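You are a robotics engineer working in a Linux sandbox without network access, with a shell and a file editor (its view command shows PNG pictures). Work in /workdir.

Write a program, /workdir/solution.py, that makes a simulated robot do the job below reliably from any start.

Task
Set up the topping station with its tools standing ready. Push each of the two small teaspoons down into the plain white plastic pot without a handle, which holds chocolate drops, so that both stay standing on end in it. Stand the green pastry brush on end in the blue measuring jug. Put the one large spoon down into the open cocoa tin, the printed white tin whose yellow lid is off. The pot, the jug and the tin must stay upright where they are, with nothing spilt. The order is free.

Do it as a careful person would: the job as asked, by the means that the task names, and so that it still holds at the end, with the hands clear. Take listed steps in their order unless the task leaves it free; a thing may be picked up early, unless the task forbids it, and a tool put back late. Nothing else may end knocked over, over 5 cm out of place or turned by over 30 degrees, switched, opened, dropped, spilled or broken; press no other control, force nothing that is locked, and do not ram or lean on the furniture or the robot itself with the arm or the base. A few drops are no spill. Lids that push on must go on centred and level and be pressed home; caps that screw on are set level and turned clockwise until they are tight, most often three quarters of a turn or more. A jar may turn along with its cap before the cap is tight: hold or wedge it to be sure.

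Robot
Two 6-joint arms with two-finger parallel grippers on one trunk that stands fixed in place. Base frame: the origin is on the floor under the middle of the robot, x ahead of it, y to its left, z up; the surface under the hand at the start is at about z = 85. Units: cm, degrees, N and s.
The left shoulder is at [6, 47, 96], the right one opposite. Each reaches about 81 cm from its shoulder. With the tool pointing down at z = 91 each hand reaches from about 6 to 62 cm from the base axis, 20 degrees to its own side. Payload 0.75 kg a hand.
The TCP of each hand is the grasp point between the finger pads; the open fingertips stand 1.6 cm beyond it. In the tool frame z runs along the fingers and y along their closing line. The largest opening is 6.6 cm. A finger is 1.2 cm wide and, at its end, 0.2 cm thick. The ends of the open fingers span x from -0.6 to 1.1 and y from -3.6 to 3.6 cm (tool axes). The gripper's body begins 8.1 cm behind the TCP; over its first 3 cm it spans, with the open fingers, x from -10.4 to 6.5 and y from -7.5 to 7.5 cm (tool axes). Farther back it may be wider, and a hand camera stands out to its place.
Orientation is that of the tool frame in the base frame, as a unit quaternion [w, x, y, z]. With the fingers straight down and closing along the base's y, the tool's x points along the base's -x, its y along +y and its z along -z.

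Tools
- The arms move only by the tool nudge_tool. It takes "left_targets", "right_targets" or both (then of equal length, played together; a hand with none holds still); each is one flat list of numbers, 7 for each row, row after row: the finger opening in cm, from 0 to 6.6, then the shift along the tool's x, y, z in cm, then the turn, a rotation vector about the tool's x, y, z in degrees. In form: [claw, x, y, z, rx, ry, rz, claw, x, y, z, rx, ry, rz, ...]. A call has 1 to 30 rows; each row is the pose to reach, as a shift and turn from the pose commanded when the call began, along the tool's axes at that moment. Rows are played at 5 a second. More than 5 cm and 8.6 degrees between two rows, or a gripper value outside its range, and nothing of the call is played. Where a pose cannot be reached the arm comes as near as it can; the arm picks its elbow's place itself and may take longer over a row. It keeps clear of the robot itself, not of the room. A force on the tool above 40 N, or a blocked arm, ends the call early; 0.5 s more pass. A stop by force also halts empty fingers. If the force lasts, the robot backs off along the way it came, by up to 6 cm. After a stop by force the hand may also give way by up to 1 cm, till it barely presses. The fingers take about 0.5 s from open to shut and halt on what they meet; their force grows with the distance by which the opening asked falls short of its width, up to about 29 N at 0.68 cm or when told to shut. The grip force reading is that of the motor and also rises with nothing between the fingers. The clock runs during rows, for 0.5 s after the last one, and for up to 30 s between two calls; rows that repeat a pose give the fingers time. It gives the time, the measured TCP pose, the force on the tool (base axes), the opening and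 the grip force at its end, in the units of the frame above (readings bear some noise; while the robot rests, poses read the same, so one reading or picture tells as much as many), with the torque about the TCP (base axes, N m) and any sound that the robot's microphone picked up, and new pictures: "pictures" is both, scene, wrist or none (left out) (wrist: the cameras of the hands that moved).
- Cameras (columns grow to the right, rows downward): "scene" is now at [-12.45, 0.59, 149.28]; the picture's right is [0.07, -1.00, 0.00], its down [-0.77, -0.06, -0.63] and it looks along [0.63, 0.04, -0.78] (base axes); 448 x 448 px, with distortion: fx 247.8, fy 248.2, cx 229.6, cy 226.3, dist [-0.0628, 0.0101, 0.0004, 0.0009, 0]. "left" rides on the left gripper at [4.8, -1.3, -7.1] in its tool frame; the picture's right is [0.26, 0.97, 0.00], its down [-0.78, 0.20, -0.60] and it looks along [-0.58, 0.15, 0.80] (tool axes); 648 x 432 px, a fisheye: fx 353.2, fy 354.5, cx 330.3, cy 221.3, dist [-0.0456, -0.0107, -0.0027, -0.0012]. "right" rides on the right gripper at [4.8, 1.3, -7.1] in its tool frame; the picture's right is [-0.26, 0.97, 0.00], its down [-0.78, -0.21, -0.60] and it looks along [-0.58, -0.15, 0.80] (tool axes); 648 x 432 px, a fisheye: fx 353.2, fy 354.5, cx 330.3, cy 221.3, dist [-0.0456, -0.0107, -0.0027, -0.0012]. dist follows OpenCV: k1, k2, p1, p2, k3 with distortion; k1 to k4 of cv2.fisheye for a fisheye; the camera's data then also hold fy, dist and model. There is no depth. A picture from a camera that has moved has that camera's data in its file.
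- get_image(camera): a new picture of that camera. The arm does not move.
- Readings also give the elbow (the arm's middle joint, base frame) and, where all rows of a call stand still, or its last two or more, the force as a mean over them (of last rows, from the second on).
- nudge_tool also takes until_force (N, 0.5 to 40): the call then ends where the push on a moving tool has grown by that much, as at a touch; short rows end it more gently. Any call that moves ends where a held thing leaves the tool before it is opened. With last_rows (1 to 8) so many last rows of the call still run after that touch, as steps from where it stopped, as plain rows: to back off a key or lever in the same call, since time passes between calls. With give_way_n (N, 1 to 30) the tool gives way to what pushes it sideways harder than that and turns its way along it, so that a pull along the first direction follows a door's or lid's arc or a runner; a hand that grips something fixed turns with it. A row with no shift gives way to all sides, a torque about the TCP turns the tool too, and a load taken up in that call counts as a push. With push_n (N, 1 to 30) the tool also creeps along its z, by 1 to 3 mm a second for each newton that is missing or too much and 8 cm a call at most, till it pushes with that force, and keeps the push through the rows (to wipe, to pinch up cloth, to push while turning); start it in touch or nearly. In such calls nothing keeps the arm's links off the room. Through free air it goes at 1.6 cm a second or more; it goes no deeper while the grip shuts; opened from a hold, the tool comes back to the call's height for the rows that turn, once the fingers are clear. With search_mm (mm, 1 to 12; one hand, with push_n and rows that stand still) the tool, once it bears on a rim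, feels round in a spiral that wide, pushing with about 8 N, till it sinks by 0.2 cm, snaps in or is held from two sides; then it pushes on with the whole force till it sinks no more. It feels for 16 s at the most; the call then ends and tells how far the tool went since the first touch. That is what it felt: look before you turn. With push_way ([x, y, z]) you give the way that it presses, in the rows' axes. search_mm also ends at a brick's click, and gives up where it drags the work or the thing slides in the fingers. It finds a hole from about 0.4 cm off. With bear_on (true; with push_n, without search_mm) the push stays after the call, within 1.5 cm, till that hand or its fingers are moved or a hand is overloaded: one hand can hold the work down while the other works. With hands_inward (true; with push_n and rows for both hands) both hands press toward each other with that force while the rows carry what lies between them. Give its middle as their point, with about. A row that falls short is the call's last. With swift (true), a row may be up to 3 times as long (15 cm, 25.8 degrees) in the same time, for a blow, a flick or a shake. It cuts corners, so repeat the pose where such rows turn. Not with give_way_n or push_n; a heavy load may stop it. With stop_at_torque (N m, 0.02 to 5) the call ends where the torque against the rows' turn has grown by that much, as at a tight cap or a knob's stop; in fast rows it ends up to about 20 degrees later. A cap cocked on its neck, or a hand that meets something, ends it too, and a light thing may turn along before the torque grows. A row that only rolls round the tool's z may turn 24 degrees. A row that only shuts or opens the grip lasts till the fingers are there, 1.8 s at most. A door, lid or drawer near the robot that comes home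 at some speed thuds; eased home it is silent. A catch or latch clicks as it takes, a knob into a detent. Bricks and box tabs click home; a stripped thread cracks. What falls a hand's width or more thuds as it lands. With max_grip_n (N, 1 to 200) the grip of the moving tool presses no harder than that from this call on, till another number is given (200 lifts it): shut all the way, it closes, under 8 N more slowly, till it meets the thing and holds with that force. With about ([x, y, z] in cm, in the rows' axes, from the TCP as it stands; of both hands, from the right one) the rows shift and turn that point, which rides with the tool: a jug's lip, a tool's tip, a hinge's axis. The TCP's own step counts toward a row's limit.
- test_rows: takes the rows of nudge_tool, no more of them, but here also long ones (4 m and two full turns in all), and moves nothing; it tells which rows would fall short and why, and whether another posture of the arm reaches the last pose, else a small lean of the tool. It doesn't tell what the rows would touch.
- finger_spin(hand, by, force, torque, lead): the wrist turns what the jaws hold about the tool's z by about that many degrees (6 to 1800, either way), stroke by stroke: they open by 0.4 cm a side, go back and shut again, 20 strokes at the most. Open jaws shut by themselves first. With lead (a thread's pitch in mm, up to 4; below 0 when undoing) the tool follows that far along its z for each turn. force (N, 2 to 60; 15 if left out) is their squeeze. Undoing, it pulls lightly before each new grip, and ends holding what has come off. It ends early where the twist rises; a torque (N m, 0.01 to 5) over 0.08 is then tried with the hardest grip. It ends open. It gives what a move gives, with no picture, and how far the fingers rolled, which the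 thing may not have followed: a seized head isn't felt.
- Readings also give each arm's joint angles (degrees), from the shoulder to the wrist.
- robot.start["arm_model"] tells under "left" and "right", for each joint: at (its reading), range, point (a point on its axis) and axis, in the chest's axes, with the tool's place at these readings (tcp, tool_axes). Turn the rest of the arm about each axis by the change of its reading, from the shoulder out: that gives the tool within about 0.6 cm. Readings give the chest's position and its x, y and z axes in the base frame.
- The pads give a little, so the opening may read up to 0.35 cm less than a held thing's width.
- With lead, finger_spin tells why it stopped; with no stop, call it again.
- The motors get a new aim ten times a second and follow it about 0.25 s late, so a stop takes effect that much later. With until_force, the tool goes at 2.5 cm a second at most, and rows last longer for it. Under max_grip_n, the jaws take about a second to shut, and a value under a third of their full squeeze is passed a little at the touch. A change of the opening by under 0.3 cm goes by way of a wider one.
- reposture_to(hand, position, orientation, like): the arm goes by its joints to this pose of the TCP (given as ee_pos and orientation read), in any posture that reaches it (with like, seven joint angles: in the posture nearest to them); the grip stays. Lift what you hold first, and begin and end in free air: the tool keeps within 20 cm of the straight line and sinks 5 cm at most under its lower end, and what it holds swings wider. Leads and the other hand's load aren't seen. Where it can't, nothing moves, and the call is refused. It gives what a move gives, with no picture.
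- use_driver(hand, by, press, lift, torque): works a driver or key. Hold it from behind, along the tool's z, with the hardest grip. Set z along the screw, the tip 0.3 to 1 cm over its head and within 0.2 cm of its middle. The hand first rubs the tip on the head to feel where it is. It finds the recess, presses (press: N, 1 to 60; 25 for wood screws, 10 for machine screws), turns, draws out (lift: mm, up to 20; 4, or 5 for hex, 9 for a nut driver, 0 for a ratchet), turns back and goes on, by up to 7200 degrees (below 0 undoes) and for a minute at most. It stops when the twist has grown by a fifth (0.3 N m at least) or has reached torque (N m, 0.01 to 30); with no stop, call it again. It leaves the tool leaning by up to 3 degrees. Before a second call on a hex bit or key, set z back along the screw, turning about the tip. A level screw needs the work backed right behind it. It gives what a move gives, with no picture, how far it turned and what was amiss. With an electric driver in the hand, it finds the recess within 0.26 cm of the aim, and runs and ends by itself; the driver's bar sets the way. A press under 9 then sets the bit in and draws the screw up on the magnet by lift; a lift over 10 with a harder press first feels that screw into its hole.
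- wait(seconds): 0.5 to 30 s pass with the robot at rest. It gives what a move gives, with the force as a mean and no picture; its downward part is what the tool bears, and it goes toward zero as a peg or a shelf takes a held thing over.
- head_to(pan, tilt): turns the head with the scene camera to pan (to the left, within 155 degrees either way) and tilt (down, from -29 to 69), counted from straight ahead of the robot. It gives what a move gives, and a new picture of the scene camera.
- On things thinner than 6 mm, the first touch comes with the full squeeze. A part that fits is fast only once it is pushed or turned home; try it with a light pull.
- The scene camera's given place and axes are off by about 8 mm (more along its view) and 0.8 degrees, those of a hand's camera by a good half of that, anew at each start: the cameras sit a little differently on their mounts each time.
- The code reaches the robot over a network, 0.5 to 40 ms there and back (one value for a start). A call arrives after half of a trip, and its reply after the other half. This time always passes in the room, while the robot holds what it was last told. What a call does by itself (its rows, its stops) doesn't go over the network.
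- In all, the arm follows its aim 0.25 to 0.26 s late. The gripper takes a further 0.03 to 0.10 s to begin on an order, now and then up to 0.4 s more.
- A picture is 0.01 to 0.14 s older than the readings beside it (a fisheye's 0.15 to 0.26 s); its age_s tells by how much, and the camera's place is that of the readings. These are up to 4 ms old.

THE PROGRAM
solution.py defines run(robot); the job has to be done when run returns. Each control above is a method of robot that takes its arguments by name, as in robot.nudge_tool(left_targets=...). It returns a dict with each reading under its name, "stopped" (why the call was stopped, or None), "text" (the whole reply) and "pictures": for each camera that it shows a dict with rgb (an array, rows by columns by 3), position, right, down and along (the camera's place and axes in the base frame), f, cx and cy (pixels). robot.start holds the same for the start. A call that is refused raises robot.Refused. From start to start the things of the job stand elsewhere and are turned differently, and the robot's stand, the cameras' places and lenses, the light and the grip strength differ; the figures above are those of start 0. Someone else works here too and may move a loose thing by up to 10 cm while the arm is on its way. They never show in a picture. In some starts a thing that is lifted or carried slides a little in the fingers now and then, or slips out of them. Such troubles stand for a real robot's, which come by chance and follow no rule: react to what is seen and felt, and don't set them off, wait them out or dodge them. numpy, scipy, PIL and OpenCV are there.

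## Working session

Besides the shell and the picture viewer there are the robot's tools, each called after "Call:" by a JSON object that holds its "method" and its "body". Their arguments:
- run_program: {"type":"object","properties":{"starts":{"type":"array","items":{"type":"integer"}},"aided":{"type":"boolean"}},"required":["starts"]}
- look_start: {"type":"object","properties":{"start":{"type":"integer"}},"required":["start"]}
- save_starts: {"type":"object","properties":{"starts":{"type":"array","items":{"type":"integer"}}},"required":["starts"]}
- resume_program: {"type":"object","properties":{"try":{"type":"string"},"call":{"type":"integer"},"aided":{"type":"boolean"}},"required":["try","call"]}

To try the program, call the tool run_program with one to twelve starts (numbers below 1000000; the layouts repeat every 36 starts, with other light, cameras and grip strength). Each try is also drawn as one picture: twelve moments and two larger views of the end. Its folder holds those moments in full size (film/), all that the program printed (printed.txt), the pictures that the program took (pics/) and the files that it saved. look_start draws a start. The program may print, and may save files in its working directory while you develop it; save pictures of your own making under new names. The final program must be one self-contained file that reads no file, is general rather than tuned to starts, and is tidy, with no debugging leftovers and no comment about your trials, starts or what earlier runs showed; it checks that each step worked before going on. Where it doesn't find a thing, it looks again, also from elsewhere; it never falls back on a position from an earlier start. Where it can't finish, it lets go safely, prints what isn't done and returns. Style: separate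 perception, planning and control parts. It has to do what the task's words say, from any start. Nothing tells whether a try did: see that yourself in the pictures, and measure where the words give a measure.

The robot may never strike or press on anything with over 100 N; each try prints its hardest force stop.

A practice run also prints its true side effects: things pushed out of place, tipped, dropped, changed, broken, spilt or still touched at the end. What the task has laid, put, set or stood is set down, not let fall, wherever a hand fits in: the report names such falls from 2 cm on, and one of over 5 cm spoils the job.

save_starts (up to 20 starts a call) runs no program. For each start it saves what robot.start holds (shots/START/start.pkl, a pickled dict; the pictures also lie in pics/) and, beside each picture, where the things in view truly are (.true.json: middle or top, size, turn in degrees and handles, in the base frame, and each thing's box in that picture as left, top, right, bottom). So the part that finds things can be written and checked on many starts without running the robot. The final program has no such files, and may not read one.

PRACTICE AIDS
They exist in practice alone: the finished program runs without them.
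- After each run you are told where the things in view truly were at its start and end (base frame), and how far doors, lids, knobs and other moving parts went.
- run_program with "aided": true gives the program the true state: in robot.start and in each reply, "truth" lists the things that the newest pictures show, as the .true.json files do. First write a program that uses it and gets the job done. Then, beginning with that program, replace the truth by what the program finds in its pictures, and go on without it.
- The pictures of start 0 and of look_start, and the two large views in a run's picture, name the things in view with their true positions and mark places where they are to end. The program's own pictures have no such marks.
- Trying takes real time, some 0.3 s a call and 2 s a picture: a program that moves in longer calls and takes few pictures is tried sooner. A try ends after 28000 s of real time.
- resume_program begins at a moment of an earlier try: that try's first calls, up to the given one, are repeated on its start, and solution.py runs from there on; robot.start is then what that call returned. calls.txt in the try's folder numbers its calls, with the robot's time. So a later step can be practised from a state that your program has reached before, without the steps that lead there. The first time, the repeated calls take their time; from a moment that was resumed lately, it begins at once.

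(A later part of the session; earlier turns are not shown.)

```bash
cd /workdir; cat src/12_vessel.py src/13_held.py src/14_table.py
```

```text
# ======================================================================================
# Perception: vessels
# ======================================================================================

def vessel_frames(view, feet):
    """Frames at the vessels' feet with x towards the camera."""
    return Pose(feet, turn_z(bearing(view.pose.p - feet)))


def wall_points(kind, angles, levels, share=1.0):
    rows = grid(angles, levels)
    radius = share * (kind.foot_radius + (kind.rim_radius - kind.foot_radius) * rows[:, 1:])
    return heading(rows[:, 0]) * radius + UP * kind.height * rows[:, 1:]


def vessel_body(vessel):
    return vessel.foot + wall_points(vessel.kind, np.arange(0, 360, 20), (0, 1))


def vessel_outline(kind, distance, elevation):
    """Rim, sides and near foot of a vessel seen from its +x, as points with tangents."""
    flare = (kind.rim_radius - kind.foot_radius) / kind.height
    graze = np.degrees(np.arccos(np.clip(kind.foot_radius / distance + flare * np.tan(np.radians(elevation)), 0, 0.9)))
    rim, foot = np.arange(0, 360, 12.0), np.linspace(-graze, graze, 10)
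    levels = np.linspace(0.06, 0.9, 11)
    points = [wall_points(kind, rim, (1,)), wall_points(kind, foot, (0,)), wall_points(kind, (-graze, graze), levels)]
    sides = unit(UP + flare * heading(np.repeat((-graze, graze), len(levels))))
    return np.concatenate(points), np.concatenate([heading(rim + 90), heading(foot + 90), sides])


def vessel_score(view, kind, near, spread=0.0):
    """Scores frames of a vessel that stands about at 'near' by its outline and its looks."""
    ray = view.pose.p - near
    points, tangents = vessel_outline(kind, norm(ray[:2]), 90 - angle_between(ray, UP))
    wall = wall_points(kind, np.linspace(-50, 50, 5), (0.2, 0.45, 0.7))
    lining = wall_points(kind, np.linspace(130, 230, 5), (0.76, 0.87))
    beside = wall_points(kind, (-100, -80, 80, 100), (0.2, 0.5, 0.8), 1.45)
    edges = view.edges.wider(spread)

    def score(frames):
        support, seen = view.support(edges, frames.points(points), tangents @ transposed(frames.R))
        places = [view.pixels(frames.points(part)) for part in (wall, lining, beside)]

        def means(image):
            return np.array([view.mean_over(image, place) for place in places])

        blue = means(view.blue)
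        if kind is JUG:
            looks = 0.6 * np.minimum(blue[:2] - 0.7, 0).sum(0)
        elif kind is TIN:
            grey = means(view.grey)
            looks = 0.5 * np.clip(grey[0] - grey[1] - 0.5, -1, 0) + 0.4 * np.clip(grey[0] - grey[2] + 0.3, -1, 0) - blue[0]
        else:
            warm, grey = means(view.warm), means(view.grey)
            looks = (0.1 - 0.35 * means(edges.any)[:2].sum(0) + 3 * np.clip(warm[:2].min(0) - warm[2] - 0.07, -0.15, 0)
                     - 0.4 * np.maximum(np.abs(grey[0] - grey[1]) - 0.35, 0) - blue[0])
        return support + looks - 2 * np.maximum(0.6 - seen, 0)
    return score


def find_vessel(view, kind, area, step):
    """The best fit of a vessel with its foot on the area's points, which lie 'step' apart."""
    near = area.mean(0)

    def on_table(score):
        return lambda rows: score(vessel_frames(view, vector(rows[:, 0], rows[:, 1], TABLE)))

    coarse = on_table(vessel_score(view, kind, near, 0.45 * step * view.scale_at(near)))
    fits = []
    for start in peaks(area, scores_of(coarse, area), 3.0, 6):
        fine = on_table(vessel_score(view, kind, start))
        tries = start[:2] + grid(steps(2.1, 0.3), steps(1.2, 0.3)) * step
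        fits.append(climb(fine, tries[np.argmax(fine(tries))], (0.25, 0.25), 3))
    best, score = max(fits, key=lambda fit: fit[1])
    vessel = Vessel(kind, np.array([*best, TABLE]), score)
    if kind is JUG:
        vessel.handle_bearings = jug_handle_bearings(view, vessel)
    return vessel


JUG_HANDLE = np.array([(7.0, 0, 13.6), (8.5, 0, 13.4)] + [(9.5, 0, z) for z in np.linspace(12.5, 4.5, 6)])


def jug_handle_bearings(view, jug):
    """The bearings at which the handle shows, or else those at which the jug would hide it."""
    outside = view.copy()
    outside.hide(vessel_body(jug), 2)
    bearings = np.arange(0, 360, 10.0)
    at = view.pixels(Pose(jug.foot, turn_z(bearings)).points(JUG_HANDLE))
    blue = cv2.dilate(view.blue, np.ones((5, 5)))[at]
    seen = outside.free[at]
    belief = ((2 * blue - 1) * seen).sum(-1)
    return tuple(bearings[belief >= belief.max() - 2.5])


def align_view(view, vessel, reach):
    """Moves the camera so that the vessel in its picture is where it is believed. Returns the fit's score."""
    base = vessel_frames(view, vessel.foot)
    ray = unit(vessel.mouth - view.pose.p)
    axes = np.array([base.R[:, 1], np.cross(ray, base.R[:, 1]), ray])

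    def frames(rows):
        R = turn(rows[:, 3:] @ base.R.T[:2]) @ base.R
        return Pose(vessel.mouth + rows[:, :3] @ axes - R[:, :, 2] * vessel.kind.height, R)

    def scoring(spread):
        score = vessel_score(view, vessel.kind, vessel.foot, spread * view.scale_at(vessel.mouth))
        return lambda rows: score(frames(rows))

    coarse, fine = scoring(0.4), scoring(0)
    tries = grid(steps(reach, 0.6), steps(reach, 0.6), (-3, 0, 3), (-4, 0, 4), (-4, 0, 4))
    starts = [climb(coarse, start, (0.5, 0.5, 2, 3, 3), 4)[0] for start in peaks(tries, scores_of(coarse, tries), 1.0, 4)]
    best, score = max((climb(fine, start, (0.25, 0.25, 1.2, 2, 2), 7) for start in starts), key=lambda fit: fit[1])
    view.pose = base @ frames(best[None])[0].inverse() @ view.pose
    return score


# ======================================================================================
# Perception: a utensil in the hand, over its vessel
# ======================================================================================

def held_outline(utensil, eye):
    """Points on the outline of a utensil below the fingers, and points around it, in its own frame."""
    kind = utensil.kind
    sideways = unit(np.cross(utensil.pose.inverse().point(eye), (1, 0, 0)))
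    along = np.linspace(kind.hold + 3, kind.length - 0.2, 20)
    width = kind.half_width(along)
    depth = np.maximum(0.33 * (width - 0.3), 0.08)
    middle = kind.spine(along) - np.outer(depth, UP) * (kind is not BRUSH)
    half = np.hypot(width * sideways[1], depth * sideways[2])[:, None]
    end = middle[-1] + np.outer((-0.6, -0.2, 0.2, 0.6), sideways) * half[-1]
    outline = [middle + half * sideways, middle - half * sideways, end]
    around = [(middle + way * (half + 1.0) * sideways)[1::2] for way in (1, -1)]
    around += [end + (beyond, 0, 0) for beyond in (1.1, 1.7)]
    return np.concatenate(outline), np.concatenate(around)


def change_score(view, before, guess, outline, around):
    """Scores poses of a utensil by what has changed since an earlier view from the same place."""
    changed = Edges.of(view.light - before.light, view.blur, 0.012).any
    images = (changed, cv2.GaussianBlur(changed, (0, 0), 0.3 * view.scale_at(guess.tip)))
    view = view.copy()
    view.free &= before.free

    def score(poses, coarse):
        return view.mean_at(images[coarse], poses.points(outline)) - view.mean_at(images[coarse], poses.points(around))
    return score


def fit_held(pairs, guess):
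    """Fits a held utensil to pairs of views, each of now and of before it came. Gives each pair's score too."""
    scores = [change_score(view, before, guess, *held_outline(guess, view.pose.p)) for view, before in pairs]
    pivot = guess.kind.spine(guess.kind.hold)

    def poses(rows):
        R = turn(vector(rows[:, 3], rows[:, 4], 0)) @ guess.pose.R
        return Pose(guess.pose.point(pivot) + rows[:, :3] - rotated(R, pivot), R)

    def total(coarse):
        return lambda rows: (sum(score(poses(rows), coarse) for score in scores)
                             - 0.012 * np.sum((rows / [2, 2, 1.2, 8, 8]) ** 2, -1))

    tries = grid(steps(4.2, 0.7), steps(4.2, 0.7), steps(2, 1), steps(15, 7.5), steps(15, 7.5))
    starts = [climb(total(True), start, (0.5, 0.5, 0.7, 5, 5), 5)[0]
              for start in peaks(tries, scores_of(total(True), tries), 1.0, 4)]
    best = max((climb(total(False), start, (0.3, 0.3, 0.3, 2, 2)) for start in starts), key=lambda fit: fit[1])[0]
    found = poses(best[None])
    return Utensil(guess.kind, found[0]), [float(score(found, False)[0]) for score in scores]


def fit_standing(view, before, vessel, guess):
    """Finds the handle of a utensil that was let go in a vessel, wherever it has come to lean."""
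    kind = guess.kind
    sideways = unit(np.cross(guess.pose.inverse().point(view.pose.p), (1, 0, 0)))
    along = np.linspace(0.4, kind.length - vessel.kind.height + 1.5, 8)
    outline, around = (np.concatenate([kind.spine(along) + way * np.outer(0.6 * kind.half_width(along) + gap, sideways)
                                       for way in (1, -1)]) for gap in (0, 1.2))
    score = change_score(view, before, guess, outline, around)

    def poses(rows):
        tops = vessel.mouth + vector(rows[:, 0], rows[:, 1], 0)
        axis = np.cross(guess.pose.R[:, 0], unit(guess.tip - tops))
        R = turn(unit(axis) * angle_between(guess.pose.R[:, 0], guess.tip - tops)[:, None]) @ guess.pose.R
        return Pose(guess.tip - rotated(R, kind.spine(kind.length)), R)

    tries = grid(*[steps(vessel.kind.rim_radius + 0.5, 0.25)] * 2)
    scores = score(poses(tries), False) - 0.02 * angle_between(poses(tries).R[:, :, 0], guess.pose.R[:, 0]) / 5
    return Utensil(kind, poses(tries)[np.argmax(scores)], float(scores.max()))


# ======================================================================================
# Perception: what is on the table
# ======================================================================================

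def table_area(xs, ys, step):
    return grid(np.arange(*xs, step), np.arange(*ys, step), (TABLE,))


def area_around(point, reach, step):
    return grid(point[0] + steps(reach, step), point[1] + steps(reach, step), (TABLE,))


def find_front_edge(view):
    """A frame on the table's front edge, with x towards the table's middle."""
    line = vector(0, np.linspace(-45, 45, 46), 0)

    def frames(rows):
        return Pose(vector(rows[:, 0], 0, TABLE), turn_z(rows[:, 1]))

    def score(rows):
        edge = frames(rows)
        support = view.support(view.edges.wider(1), edge.points(line), edge.R[:, None, :, 1])[0]
        grey, busy = ([view.mean_at(image, edge.points(line + (x, 0, 0))) for x in (1.8, -1.8)]
                      for image in (view.grey, view.edges.any))
        return support + np.clip(grey[0] - grey[1], -0.5, 0.5) - busy[0]

    tries = grid(np.arange(12, 38, 0.3), steps(20, 0.5))
    return frames(tries[[np.argmax(scores_of(score, tries))]])[0]


class Table:
    """The things as the scene camera shows them, shifted by what the hands have found of its error."""
    SURE_VESSEL = 0.25

    def __init__(self):
        self.vessels = {}
        self.lying = []
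        self.edge = None
        self.shift = np.zeros(3)

    def correct(self, offset):
        offset = offset * [1, 1, 0]
        self.shift = self.shift + offset
        self.edge = self.edge.shifted(offset)
        self.vessels = {kind: replace(one, foot=one.foot + offset) for kind, one in self.vessels.items()}
        self.lying = [replace(one, pose=one.pose.shifted(offset)) for one in self.lying]

    def inside(self, points):
        """How far points lie behind the table's front edge."""
        return self.edge.inverse().point(points)[..., 0]

    def columns(self, measured=None):
        """Cylinders that cover the vessels; one of these may have been measured better."""
        vessels = {**self.vessels, **({measured.kind: measured} if measured else {})}
        columns = [cover(vessel) for vessel in vessels.values() for cover in (vessel_columns, leaning_columns)]
        return np.concatenate([np.zeros((0, 5)), *columns])

    def seek_vessel(self, view, kind, area):
        for other in self.vessels.values():
            if other.kind is not kind:
                area = area[norm(area - other.foot) > kind.foot_radius + other.kind.foot_radius]
        return find_vessel(view, kind, area[self.inside(area) > 3], 1.0)

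    def note_vessels(self, view):
        """Adds the vessels that the view shows, and follows known ones. Tells whether one was moved."""
        moved = False
        for kind in VESSELS:
            known = self.vessels.get(kind)
            if known is None:
                found = self.seek_vessel(view, kind, table_area((30, 86), (-64, 56), 1.0))
                if found.score > self.SURE_VESSEL:
                    self.vessels[kind] = found
                continue
            here = find_vessel(view, kind, area_around(known.foot, 1, 1.0), 1.0)
            found = here if here.score > 0.8 * known.score else self.seek_vessel(view, kind, area_around(known.foot, 12, 1.0))
            shown = view.free[view.pixels(vessel_body(known))].mean()
            if shown > 0.6 and found.score > max(self.SURE_VESSEL, 0.7 * known.score) and norm(found.foot - known.foot) > 0.8:
                self.vessels[kind] = replace(found, holds=known.holds)
                moved = True
        return moved

    def utensils_in(self, view, kinds, area):
        """The utensils of the given kinds that lie with their heads in the area, the surest first."""
        view = view.copy()
        margin = 2.5 if view.fisheye else 0.6
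        for vessel in self.vessels.values():
            view.hide(vessel_body(vessel), margin * view.scale_at(vessel.mouth))
        if not view.fisheye:
            view.hide(self.edge.points(grid((0.7, -12), np.linspace(-75, 75, 9), (0,))), 0)
        area = area[self.inside(area) > -margin]
        groups = [[kind for kind in (TEASPOON, SPOON)] if set(kinds) - {BRUSH} else [], [BRUSH] if BRUSH in kinds else []]
        found = [one for group in groups if group for one in find_utensils(view, group, area)]
        return sorted((one for one in found if self.inside(one.middle) > -margin), key=lambda one: -one.score)

    def candidate(self, kind, futile):
        """The likeliest lying utensil of a kind that was not looked for in vain."""
        fresh = [one for one in self.lying if not any(other.kind is one.kind and overlap(one, other) for other in futile)]
        return max((one for one in fresh if one.kind is kind), key=lambda one: one.score, default=None)

    def bare_poses(self, kind, but=None):
        """Poses in which a utensil could lie clear of everything else."""
        rows = grid(np.arange(30, 50, 4), np.arange(-30, 31, 5), np.arange(0, 360, 20), (TABLE,))
        poses = flat_poses(rows, kind.length / 2)
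        spines = poses.points(kind.spine(np.linspace(0, kind.length, 6)))
        bare = (column_gaps(self.columns(), spines).min(1) > 5) & (self.inside(spines).min(1) > 5)
        for other in self.lying:
            if other is not but:
                bare &= norm(spines[:, :, None] - other.spine()).min((1, 2)) > 4.5
        return poses[bare]
```

```bash
cd /workdir; cat src/20_arm.py src/21_plan.py
```

```text
# ======================================================================================
# Planning: the arm, its body and the room
# ======================================================================================

class Kinematics:
    """A six-joint arm with a spherical wrist. Angles count as on the right arm, the wrist bent down."""
    JOINTS = [0, 1, 3, 4, 5, 6]

    def __init__(self, model, chest):
        points, axes = np.array(model["point"]), np.array(model["axis"])
        upper, fore, hand = points[3] - points[1], points[5] - points[3], model["tcp"] - points[5]
        self.shoulder = points[1] + chest
        self.lengths = norm(np.array([upper, fore, hand]))
        self.crook = float(np.degrees(np.arctan2(np.cross(UP, upper) @ axes[1], upper[2])) - model["at"][1])
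        self.signs = np.sign([axes[0, 2], 1, 1, axes[4] @ fore, 1, axes[6] @ hand])
        self.limits = np.array(model["range"])[self.JOINTS].T

    def angles(self, reading):
        return np.array(reading)[self.JOINTS] * self.signs

    def links(self, q):
        """The elbow, the wrist and the tool's pose."""
        waist = turn_z(q[..., 0])
        elbow = self.shoulder + (waist @ turn_y(q[..., 1] + self.crook))[..., 2] * self.lengths[0]
        fore = waist @ turn_y(q[..., 1] + q[..., 2])
        wrist = elbow + fore[..., 2] * self.lengths[1]
        R = fore @ turn_z(q[..., 3]) @ turn_y(q[..., 4]) @ turn_z(q[..., 5])
        return elbow, wrist, Pose(wrist + R[..., 2] * self.lengths[2], R)

    def tool(self, q):
        return self.links(q)[2]

    def solve(self, tool):
        """Joint angles for tool poses, and their ease: 1 far from all limits, below 0 out of reach."""
        upper, fore, hand = self.lengths
        w = tool.p - tool.R[..., 2] * hand - self.shoulder
        bend = np.arccos(np.clip((norm(w) ** 2 - upper ** 2 - fore ** 2) / (2 * upper * fore), -1, 1))
        lean = np.arctan2(norm(w[..., :2]), w[..., 2]) - np.arctan2(fore * np.sin(bend), upper + fore * np.cos(bend))
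        q1, q2, q3 = bearing(w), np.degrees(lean) - self.crook, np.degrees(bend) + self.crook
        M = transposed(turn_z(q1) @ turn_y(q2 + q3)) @ tool.R
        q = vector(q1, q2, q3, bearing(M[..., 2]), np.degrees(np.arccos(np.clip(M[..., 2, 2], -1, 1))),
                   np.degrees(np.arctan2(M[..., 2, 1], -M[..., 2, 0])))
        to_limit = np.minimum(q - self.limits[0], self.limits[1] - q).min(-1)
        ease = np.min([(upper + fore - 0.6 - norm(w)) / 3.5, (to_limit - 3) / 14, (q[..., 4] - 8) / 18,
                       (100 - np.abs(q1)) / 10, (norm(w[..., :2]) - 6) / 6], 0)
        return q, np.minimum(ease, 1)


HAND_BALLS = np.array(
    [(x, y, -9.6, 2.0) for x in (-1.5, 1.5) for y in (-6.2, -3.0, 3.0, 6.2)]
    + [(5.3, 0, -8.3, 2.4), (-9.2, 0, -12.3, 2.9), (-5.5, 0, -13.3, 2.6),
       (0, 0, -11.5, 3.8), (0, 0, -16.0, 4.2), (0, 0, -20.0, 4.5)])
FINGER_BALLS = np.array([(0.25, 0.1, 1.1, 0.62), (0.2, 0.3, -0.2, 1.05), (0.1, 0.7, -2.1, 1.6),
                         (-1.0, 1.3, -4.2, 1.45), (1.0, 1.3, -4.2, 1.45),
                         (-1.5, 1.7, -6.1, 1.6), (1.5, 1.7, -6.1, 1.6)])


def finger_balls(opening):
    return np.concatenate([(FINGER_BALLS + [0, opening / 2, 0, 0]) * [1, side, 1, 1] for side in (-1, 1)])


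def utensil_balls(kind, pose):
    along = np.linspace(0.5, kind.length - 0.8, 8)
    return np.c_[pose.points(kind.spine(along)), kind.half_width(along) + 0.4]


def body_balls(kinematics, q, carried):
    """Centres and radii of balls that cover an arm; 'carried' are further balls in the tool frame."""
    elbow, wrist, tool = kinematics.links(q)
    t = np.linspace(0, 1, 6)[1:, None]
    local = np.concatenate([carried, HAND_BALLS])
    centres = [tool.points(local[:, :3]), wrist[..., None, :] + (elbow - wrist)[..., None, :] * t,
               elbow[..., None, :] + (kinematics.shoulder - elbow)[..., None, :] * t[:3]]
    return np.concatenate(centres, -2), np.concatenate([local[:, 3], np.full(8, 4.6)])


def vessel_columns(vessel):
    """Upright cylinders that cover a vessel, as rows of x, y, radius, bottom and top."""
    top = vessel.mouth[2]
    columns = [(*vessel.foot[:2], vessel.kind.rim_radius + 0.1, TABLE, top)]
    for way in heading(np.array(vessel.handle_bearings)):
        columns += [(*(vessel.foot + out * way)[:2], 1.4, TABLE + 4, top) for out in (-5.6, 7.0, 9.0)]
    return np.array(columns)


def leaning_columns(vessel):
    """Cylinders that cover the handles that stand out of a vessel, whichever way they lean."""
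    return np.reshape([(*vessel.foot[:2], vessel.kind.rim_radius + 0.5 * (one.kind.length - vessel.kind.height),
                        vessel.mouth[2], TABLE + one.kind.length + 1) for one in vessel.holds], (-1, 5))


def column_gaps(columns, centres):
    """The distance from each point to the nearest column."""
    gaps = np.full(centres.shape[:-1], 99.0)
    for x, y, radius, bottom, top in columns:
        out = np.hypot(centres[..., 0] - x, centres[..., 1] - y) - radius
        over = np.maximum(centres[..., 2] - top, bottom - centres[..., 2])
        gaps = np.minimum(gaps, np.hypot(np.maximum(out, 0), np.maximum(over, 0)) + np.minimum(np.maximum(out, over), 0))
    return gaps


def ball_gaps(balls, centres):
    """The distance from each point to the nearest ball."""
    gaps = np.full(centres.shape[:-1], 99.0)
    for centre, radius in zip(*balls):
        gaps = np.minimum(gaps, norm(centres - centre) - radius)
    return gaps


@dataclass
class Room:
    """What an arm must keep clear of: columns, the other arm, and low things anywhere on the table."""
    columns: np.ndarray
    other_arm: tuple
    watched: Vessel = None      # does not count as hiding itself
    LOW_THINGS = 6.0
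    ARM_GAP = 3.0

    def without(self, vessel):
        own = np.concatenate([vessel_columns(vessel), leaning_columns(vessel)])
        return Room(self.columns[norm(self.columns[:, None] - own).min(1) > 0], self.other_arm)

    def clearance(self, centres, radii, floor=TABLE + LOW_THINGS):
        gaps = np.minimum(column_gaps(self.columns, centres), centres[..., 2] - floor)
        return (np.minimum(gaps, ball_gaps(self.other_arm, centres) - self.ARM_GAP) - radii).min(-1)


def strain(ease):
    """The cost of an ease or a clearance given as a share of the comfortable one."""
    return np.where(ease > 0, 4 * (1 - np.clip(ease, 0, 1)) ** 2, np.inf)


def plan_path(kinematics, room, carried, start, goal):
    """Joint waypoints from start to goal that keep clear of the room, or None."""
    rng = np.random.default_rng(0)
    ends = np.array([start, goal])
    end_gaps = room.clearance(*body_balls(kinematics, ends, carried))
    end_balls = body_balls(kinematics, ends, carried)[0]
    t = np.linspace(0, 1, 15)[:-1, None]

    def costs(vias):
        knots = np.concatenate([np.tile(start, (len(vias), 1, 1)), vias, np.tile(goal, (len(vias), 1, 1))], 1)
        legs = np.diff(knots, axis=1)
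        q = (knots[:, :-1, None] + legs[:, :, None] * t).reshape(len(vias), -1, 6)
        centres, radii = body_balls(kinematics, q, carried)
        away = norm(centres[..., None, :, :] - end_balls).max(-1)
        wanted = np.minimum((end_gaps + 0.25 * away).min(-1) - 0.3, 4.0)
        lack = np.maximum(wanted - room.clearance(centres, radii), 0).max(-1)
        return norm(legs * [2, 2, 1.5, 0.5, 0.8, 0.4]).sum(-1) + 150 * lack, lack

    low = np.maximum(kinematics.limits[0] + 4, [-100, -70, 30, -180, 12, -180])
    high = kinematics.limits[1] - 4
    best = start + np.outer((1 / 3, 2 / 3), goal - start)
    cost, lack = (value[0] for value in costs(best[None]))
    for spread in (1.0, 1.0, 0.5, 0.5, 0.25, 1.5, 1.0, 0.5, 0.25, 0.12):
        if lack == 0:
            break
        noise = rng.normal(size=(90, 2, 6)) * [14, 16, 18, 25, 22, 30] * spread * rng.uniform(0.3, 1.2, (90, 1, 1))
        near_ends = ends + (best - ends) * rng.uniform(0, 1.2, (90, 2, 1))
        vias = np.clip(np.where(rng.random((90, 1, 1)) < 0.5, best, near_ends) + noise, low, high)
        tried, lacks = costs(vias)
        if tried.min() < cost:
            best, cost, lack = vias[tried.argmin()], tried.min(), lacks[tried.argmin()]
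    return np.array([*best, goal]) if lack < 1.5 else None


# ======================================================================================
# Planning: grasps, standing places and viewpoints
# ======================================================================================

NARROW_OPENING = 3.4
HOVER = 5.5
LIFT = 11.0
OVER_RIM = 3.0
RELAY_COST = 4.0


def grasp_pose(hold, side, tilt):
    """The tool in the frame of a lying utensil: tilted towards its head, the fingertips on the table.

    With side 1 the camera is on the side of the head, with -1 on that of the handle's end.
    """
    cos, sin = np.cos(np.radians(tilt)), np.sin(np.radians(tilt))
    x, z = side * vector(cos, 0, sin), vector(sin, 0, -cos)
    R = np.stack([x, np.cross(z, x), z], -1)
    lowest = vector(np.mean(FINGERTIP_X) - 0.55 * side, 0, FINGERTIP_Z)
    return Pose(vector(hold - 0.4, 0, 0) - R @ lowest, R)


def lift_costs(kinematics, tools, heights, clearance):
    """The strain of going straight up and down through the heights over each tool pose."""
    q, ease = kinematics.solve(tools[:, None].shifted(np.outer(heights, UP)))
    costs = strain(ease.min(-1)) + strain(2 - np.abs(np.diff(q, axis=1)).max((1, 2)) / 30)
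    able = np.isfinite(costs)
    if able.any():
        costs[able] += 1.5 * strain(clearance(q[able]).min(-1))
    return costs


def lying_costs(kinematics, room, grasp, poses):
    """The strain of taking up, or laying down, a utensil that lies in each of the poses."""
    def clearance(q):
        return (room.clearance(*body_balls(kinematics, q, finger_balls(NARROW_OPENING)), 0) - 0.8) / 3.2
    return lift_costs(kinematics, poses @ grasp, (0, HOVER, LIFT), clearance)


def standing_poses(kind, vessel):
    """Poses of a utensil with its tip on the vessel's floor, and their costs.

    Two teaspoons share the pot, so they go off its middle, and the first rather not near the hand.
    """
    shared = kind is TEASPOON
    rows = grid(np.arange(0, 360, 10), (-6, 0, 6, 12), np.arange(0, 360, 45) if shared else (0,))
    facing, lean, side = rows.T
    R = turn_z(facing) @ turn_y(90 + lean)
    spots = vessel.foot + heading(facing + side) * (2.1 if shared else 0) + UP * (vessel.kind.floor + 3)
    costs = (lean / (7 if shared else 14)) ** 2 + shared * 0.4 * (1 + np.cos(np.radians(side)))
    return Pose(spots - rotated(R, kind.spine(kind.length - 3)), R), costs


def plan_stand(kinematics, room, load, vessel, eye, near=None):
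    """The best pose in the vessel for a held utensil, and its cost.

    The hand should not hide it from the eye, and should rather stay near the given pose.
    """
    kind = load.kind
    poses, costs = standing_poses(kind, vessel)
    standing = [Utensil(other.kind, other.pose.shifted(vessel.foot)) for other in vessel.holds]
    own = vessel_columns(vessel)
    around = room.without(vessel)
    handles = [(*point[:2], 0.7, point[2] - 1, point[2] + 0.5) for other in standing for point in other.spine()]
    for other in standing:
        apart = norm(poses.points(kind.spine(np.array([2, kind.head])))[..., None, :2] - other.spine()[:, :2])
        costs += strain((apart.min((1, 2)) - 1.8) / 2.0)

    def clearance(q):
        centres, radii = body_balls(kinematics, q, finger_balls(1.5))
        tight = (column_gaps(np.array([*own, *handles]), centres) - radii).min(-1)
        return np.minimum((around.clearance(centres, radii) - 0.8) / 3.2, (tight + 0.3) / 1.8)

    tools = poses @ load.pose.inverse()
    costs += 3 * np.maximum(1 - np.abs(wrapped(bearing(tools.R[..., 2]) - bearing(vessel.foot - eye))) / 35, 0)
    if near is not None:
        costs += (norm(rotvec_of(near.R.T @ tools.R)) / 8) ** 2 + norm((tools.p - near.p)[:, :2]) / 2
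    costs += lift_costs(kinematics, tools, np.linspace(0, vessel.kind.height + OVER_RIM, 4), clearance)
    return poses[np.argmin(costs)], costs.min()


@dataclass
class Plan:
    """Which hand takes a utensil and how. With 'relay' it first lays it down there, to take it anew."""
    cost: float
    hand: str
    grasp: Pose
    relay: Pose = None

    def likeness(self, other):
        return (self.hand == other.hand) / (1 + norm(rotvec_of(self.grasp.R.T @ other.grasp.R)) / 20)


def plan_pick(arms, rooms, utensil, vessel, eye, bare_poses, failed):
    """The easiest way to get a lying utensil into its vessel, or None. It shuns plans like the failed ones."""
    kind = utensil.kind
    ways = []
    for hand, side, tilt in itertools.product(HANDS, (1, -1), kind.tilts):
        grasp = grasp_pose(kind.hold, side, tilt)
        ways.append((hand, grasp, plan_stand(arms[hand], rooms[hand], Utensil(kind, grasp.inverse()), vessel, eye)[1]))

    def lying(hand, grasp, poses):
        return lying_costs(arms[hand], rooms[hand], grasp, poses) + angle_between(grasp.R[:, 2], -UP) / 100

    plans = [Plan(lying(hand, grasp, utensil.pose[None])[0] + stand, hand, grasp) for hand, grasp, stand in ways]
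    if (failed or min(plan.cost for plan in plans) > RELAY_COST + 1) and len(bare_poses.p):
        onward = np.min([lying(hand, grasp, bare_poses) + stand for hand, grasp, stand in ways], 0)
        onward += RELAY_COST + norm(bare_poses.p - utensil.pose.p) / 100
        for hand, side, tilt, share in itertools.product(HANDS, (1, -1), (-22, 0, 22), (0.25, 0.42)):
            grasp = grasp_pose(share * kind.length, side, tilt)
            pick = lying(hand, grasp, utensil.pose[None])[0] - share
            if np.isfinite(pick):
                total = pick + lying(hand, grasp, bare_poses) + onward
                plans.append(Plan(total.min(), hand, grasp, bare_poses[np.argmin(total)]))
    best = min(plans, key=lambda plan: plan.cost + sum(3 * plan.likeness(other) for other in failed))
    return best if np.isfinite(best.cost) else None


def plan_view(kinematics, room, sight, points, distances, elevations, liking):
    """Joint angles from which a hand's camera sees the points well, or None.

    'sight' is a view of that camera in the tool's frame; 'liking' adds costs for angles and camera places.
    """
    aim = unit(vector(np.mean(FINGERTIP_X) + 1.0, 0, FINGERTIP_Z) - sight.pose.p)
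    across = unit(np.cross(aim, (1, 0, 0)))
    rows = grid(np.arange(0, 360, 15), elevations, np.arange(0, 360, 20), distances)
    rays = turn_z(rows[:, 0]) @ turn_y(90 + rows[:, 1]) @ turn_z(rows[:, 2])
    R = rays @ np.array([np.cross(across, aim), across, aim])
    eyes = (points.min(0) + points.max(0)) / 2 - rays[..., 2] * rows[:, 3:]
    tools = Pose(eyes - R @ sight.pose.p, R)
    q, ease = kinematics.solve(tools)
    shown = sight.free[sight.pixels(tools.inverse().points(points))].mean(-1)
    costs = strain(ease) + 10 * (1 - shown) + liking(q, eyes) + rows[:, 3] / 10
    few = np.argsort(costs)[:1500]
    lines = points + (eyes[few, None, None] - points) * np.linspace(0.1, 0.9, 12)[:, None, None]
    screens = room.without(room.watched).columns if room.watched else room.columns
    hidden = (np.minimum(column_gaps(screens, lines), ball_gaps(room.other_arm, lines)) < 0.5).any(1).mean(-1)
    clearance = room.clearance(*body_balls(kinematics, q[few], finger_balls(FULL_OPENING)))
    costs = costs[few] + 10 * hidden + strain((clearance - 2) / 4)
    return q[few[np.argmin(costs)]] if np.isfinite(costs.min()) else None
```

```bash
cd /workdir; cat src/30_control.py
```

```text
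# ======================================================================================
# Control: moving the soft arms
# ======================================================================================

class Trouble(Exception):
    """A step did not work; the job looks anew and tries again."""


class Moved(Trouble):
    """A vessel no longer stands where the step was planned for."""


class Link:
    """The robot with its newest readings."""

    def __init__(self, robot):
        self.robot = robot
        self.readings = dict(robot.start)

    def call(self, name, **arguments):
        try:
            reply = getattr(self.robot, name)(**arguments)
        except self.robot.Refused as refusal:
            raise Trouble(f"{name} was refused: {refusal}") from refusal
        self.readings.update(reply)
        return reply

    def picture(self, camera):
        return self.call("get_image", camera=camera)["pictures"][camera]


def subdivided(kinematics, knots, step, swing):
    """Joint knots with more between them, so that the tool goes at most 'step' cm and 'swing' degrees."""
    path = [knots[0]]
    for a, b in zip(knots, knots[1:]):
        t = np.linspace(0, 1, 9)[:, None]
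        tools = kinematics.tool(a + (b - a) * t)
        turned = norm(rotvec_of(transposed(tools.R[:-1]) @ tools.R[1:]))
        need = 8 * max(norm(np.diff(tools.p, axis=0)).max() / step, turned.max() / swing, np.abs(b - a).max() / 90)
        path += list(a + (b - a) * np.linspace(0, 1, int(need) + 2)[1:, None])


class Arm:
    """One arm. Each joint trails its command by its friction, which the commands make up for."""

    def __init__(self, link, hand):
        self.link, self.hand = link, hand
        self.kinematics = Kinematics(link.readings["arm_model"][hand], np.array(link.readings["chest position"]))
        self.take_bearings()
        self.claw = FULL_OPENING
        self.load = None        # the held utensil, in the tool frame
        self.grasp = None       # how it was taken from the table
        self.mount_errors = []
        self.sight = self.set_right(View(link.readings["pictures"][hand]))
        self.sight.pose = self.tool.inverse() @ self.sight.pose

    @property
    def q(self):
        return self.kinematics.angles(self.link.readings[self.hand + "_joint angles"])

    @property
    def tool(self):
        return self.kinematics.tool(self.q)

    @property
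    def opening(self):
        return self.link.readings[self.hand + "_opening"]

    def carried(self):
        """Balls that cover the fingers and what they hold, in the tool frame."""
        fingers = finger_balls(self.opening)
        return np.concatenate([fingers, utensil_balls(self.load.kind, self.load.pose)]) if self.load else fingers

    def balls(self):
        return body_balls(self.kinematics, self.q, self.carried())

    def trail(self, q, ways):
        """The reading less the command, for joints that last moved in the given ways (1 or -1)."""
        elbow, wrist, tool = self.kinematics.links(q)
        out = heading(q[0])
        load = ((elbow - self.kinematics.shoulder) @ out + 0.5 * (wrist - elbow) @ out + 0.15 * (tool.p - wrist) @ out) / 30
        middle = np.array([0, 0.2 + 1.0 * load, 0.43, 0, 0.1, 0])
        friction = np.array([0.14, 0.45 + 0.6 * abs(load), 0.33, 0.16, 0.2, 0.25])
        return middle - friction * ways

    def follow(self, knots, step=3.5, learn=True, start=None):
        """Moves through joint knots. With 'start', goes on from that aim, as when pressing on something."""
        before = self.q
        path = subdivided(self.kinematics, [before if start is None else start, *knots], step, 2.1 * step)
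        commands, reached = [self.command], path[0].copy()
        moved = np.zeros(6)
        for i, q in enumerate(path[1:], 1):
            ahead = path[min(i + 1, len(path) - 1)] - reached
            ways = np.where(np.abs(ahead) > 0.15, np.sign(ahead), self.ways)
            if (ways != self.ways).any():
                commands.append(reached - self.trail(reached, ways))
            aim = np.where(ways * (q - reached) > 0, q, reached)
            moved = np.where(ways != self.ways, 0, moved) + np.abs(aim - reached)
            self.ways, reached = ways, aim
            commands.append(reached - self.trail(reached, ways))
        commands = np.clip(commands, self.kinematics.limits[0] + 0.5, self.kinematics.limits[1] - 0.5)
        self.play([*subdivided(self.kinematics, commands, 4.7, 8.2)[1:], commands[-1]])
        if learn:
            miss = self.q - self.command - self.trail(self.q, self.ways)
            self.command = self.command + np.where(moved > 0.25, 0.8, 0.4) * miss

    def play(self, commands):
        """Plays joint commands as rows of the tool."""
        for i in range(0, len(commands), 30):
            chunk = np.array(commands[i:i + 30])
            relative = self.kinematics.tool(self.command).inverse() @ self.kinematics.tool(chunk)
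            rows = np.c_[np.full(len(chunk), self.claw), relative.p, rotvec_of(relative.R)]
            reply = self.link.call("nudge_tool", **{self.hand + "_targets": rows.ravel().tolist()})
            self.command = chunk[-1]
            if reply["stopped"] or np.abs(self.q - self.command).max() > 12:
                self.take_bearings()
                raise Trouble(f"the {self.hand} arm was stopped: {reply['stopped']}")

    def take_bearings(self):
        """At the start and after a stop the command is unknown: takes it from the readings."""
        self.ways = np.zeros(6)
        self.command = self.q - self.trail(self.q, self.ways)

    def grip(self, claw):
        self.claw = claw
        self.play([self.command] * 2)

    def let_go(self):
        self.grip(min(self.opening + 2.2, FULL_OPENING))
        self.load = None

    def check_load(self):
        if self.opening < 0.04:
            name, self.load = self.load.kind.name, None
            raise Trouble(f"the {name} is not in the hand")

    def fingertip_height(self):
        return self.tool.point(vector(np.mean(FINGERTIP_X) + np.array([-0.55, 0.55]), 0, FINGERTIP_Z))[:, 2].min()

    def line(self, start, goal):
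        """Joint knots along a straight line of the tool."""
        swing = rotvec_of(start.R.T @ goal.R)
        t = np.linspace(0, 1, int(norm(goal.p - start.p) / 1.5 + norm(swing) / 4) + 2)[1:, None]
        knots, ease = self.kinematics.solve(Pose(start.p + (goal.p - start.p) * t, start.R @ turn(swing * t)))
        if ease.min() < -0.15 or np.abs(np.diff(np.vstack([self.q, knots]), axis=0)).max() > 60:
            raise Trouble(f"the {self.hand} hand cannot go straight there")
        return knots

    def slide_to(self, goal, step=1.5, within=0.25):
        """Goes straight to a pose through free air and corrects until it is there."""
        for _ in range(3):
            self.follow(self.line(self.tool, goal), step)
            if norm(self.tool.p - goal.p) < within:
                return
        if norm(self.tool.p - goal.p) > 1.5:
            raise Trouble(f"the {self.hand} hand was held up on its way")

    def rise(self, height):
        """Goes straight up by that height, or by as much of it as the arm reaches."""
        heights = np.linspace(0, height, 12)
        reached = np.minimum.accumulate(self.kinematics.solve(self.tool.shifted(np.outer(heights, UP)))[1]) > -0.15
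        if reached[1]:
            self.slide_to(self.tool.shifted(UP * heights[reached][-1]), within=1.0)

    def press(self, way, most, lag=0.5, step=0.35):
        """Creeps along a way until the hand falls behind by 'lag' cm. Tells whether it met something."""
        origin = self.tool
        aim, q = origin, self.q
        for depth in np.linspace(0, most, int(np.ceil(most / step)) + 1)[1:]:
            goal = origin.shifted(way * depth)
            knots = self.line(aim, goal)
            self.follow(knots, 1.0, learn=False, start=q)
            aim, q = goal, knots[-1]
            if depth - (self.tool.p - origin.p) @ way > lag:
                return True
        return False

    def view(self):
        return self.set_right(View(self.link.picture(self.hand)))

    def set_right(self, view):
        """Corrects the place of the hand's camera by the fingers in its picture, and masks them."""
        tool = self.tool
        if self.opening > FULL_OPENING - 0.1 and len(self.mount_errors) < 5:
            error = camera_mount_error(view, tool)
            self.mount_errors += [] if error is None else [error]
        if self.mount_errors:
            view.pose = view.pose.shifted(tool.R @ np.median(self.mount_errors, 0))
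        for side in (-1, 1):
            view.hide(tool.point(finger_body(side, self.opening)), 5 if self.mount_errors else 20)
        return view
```

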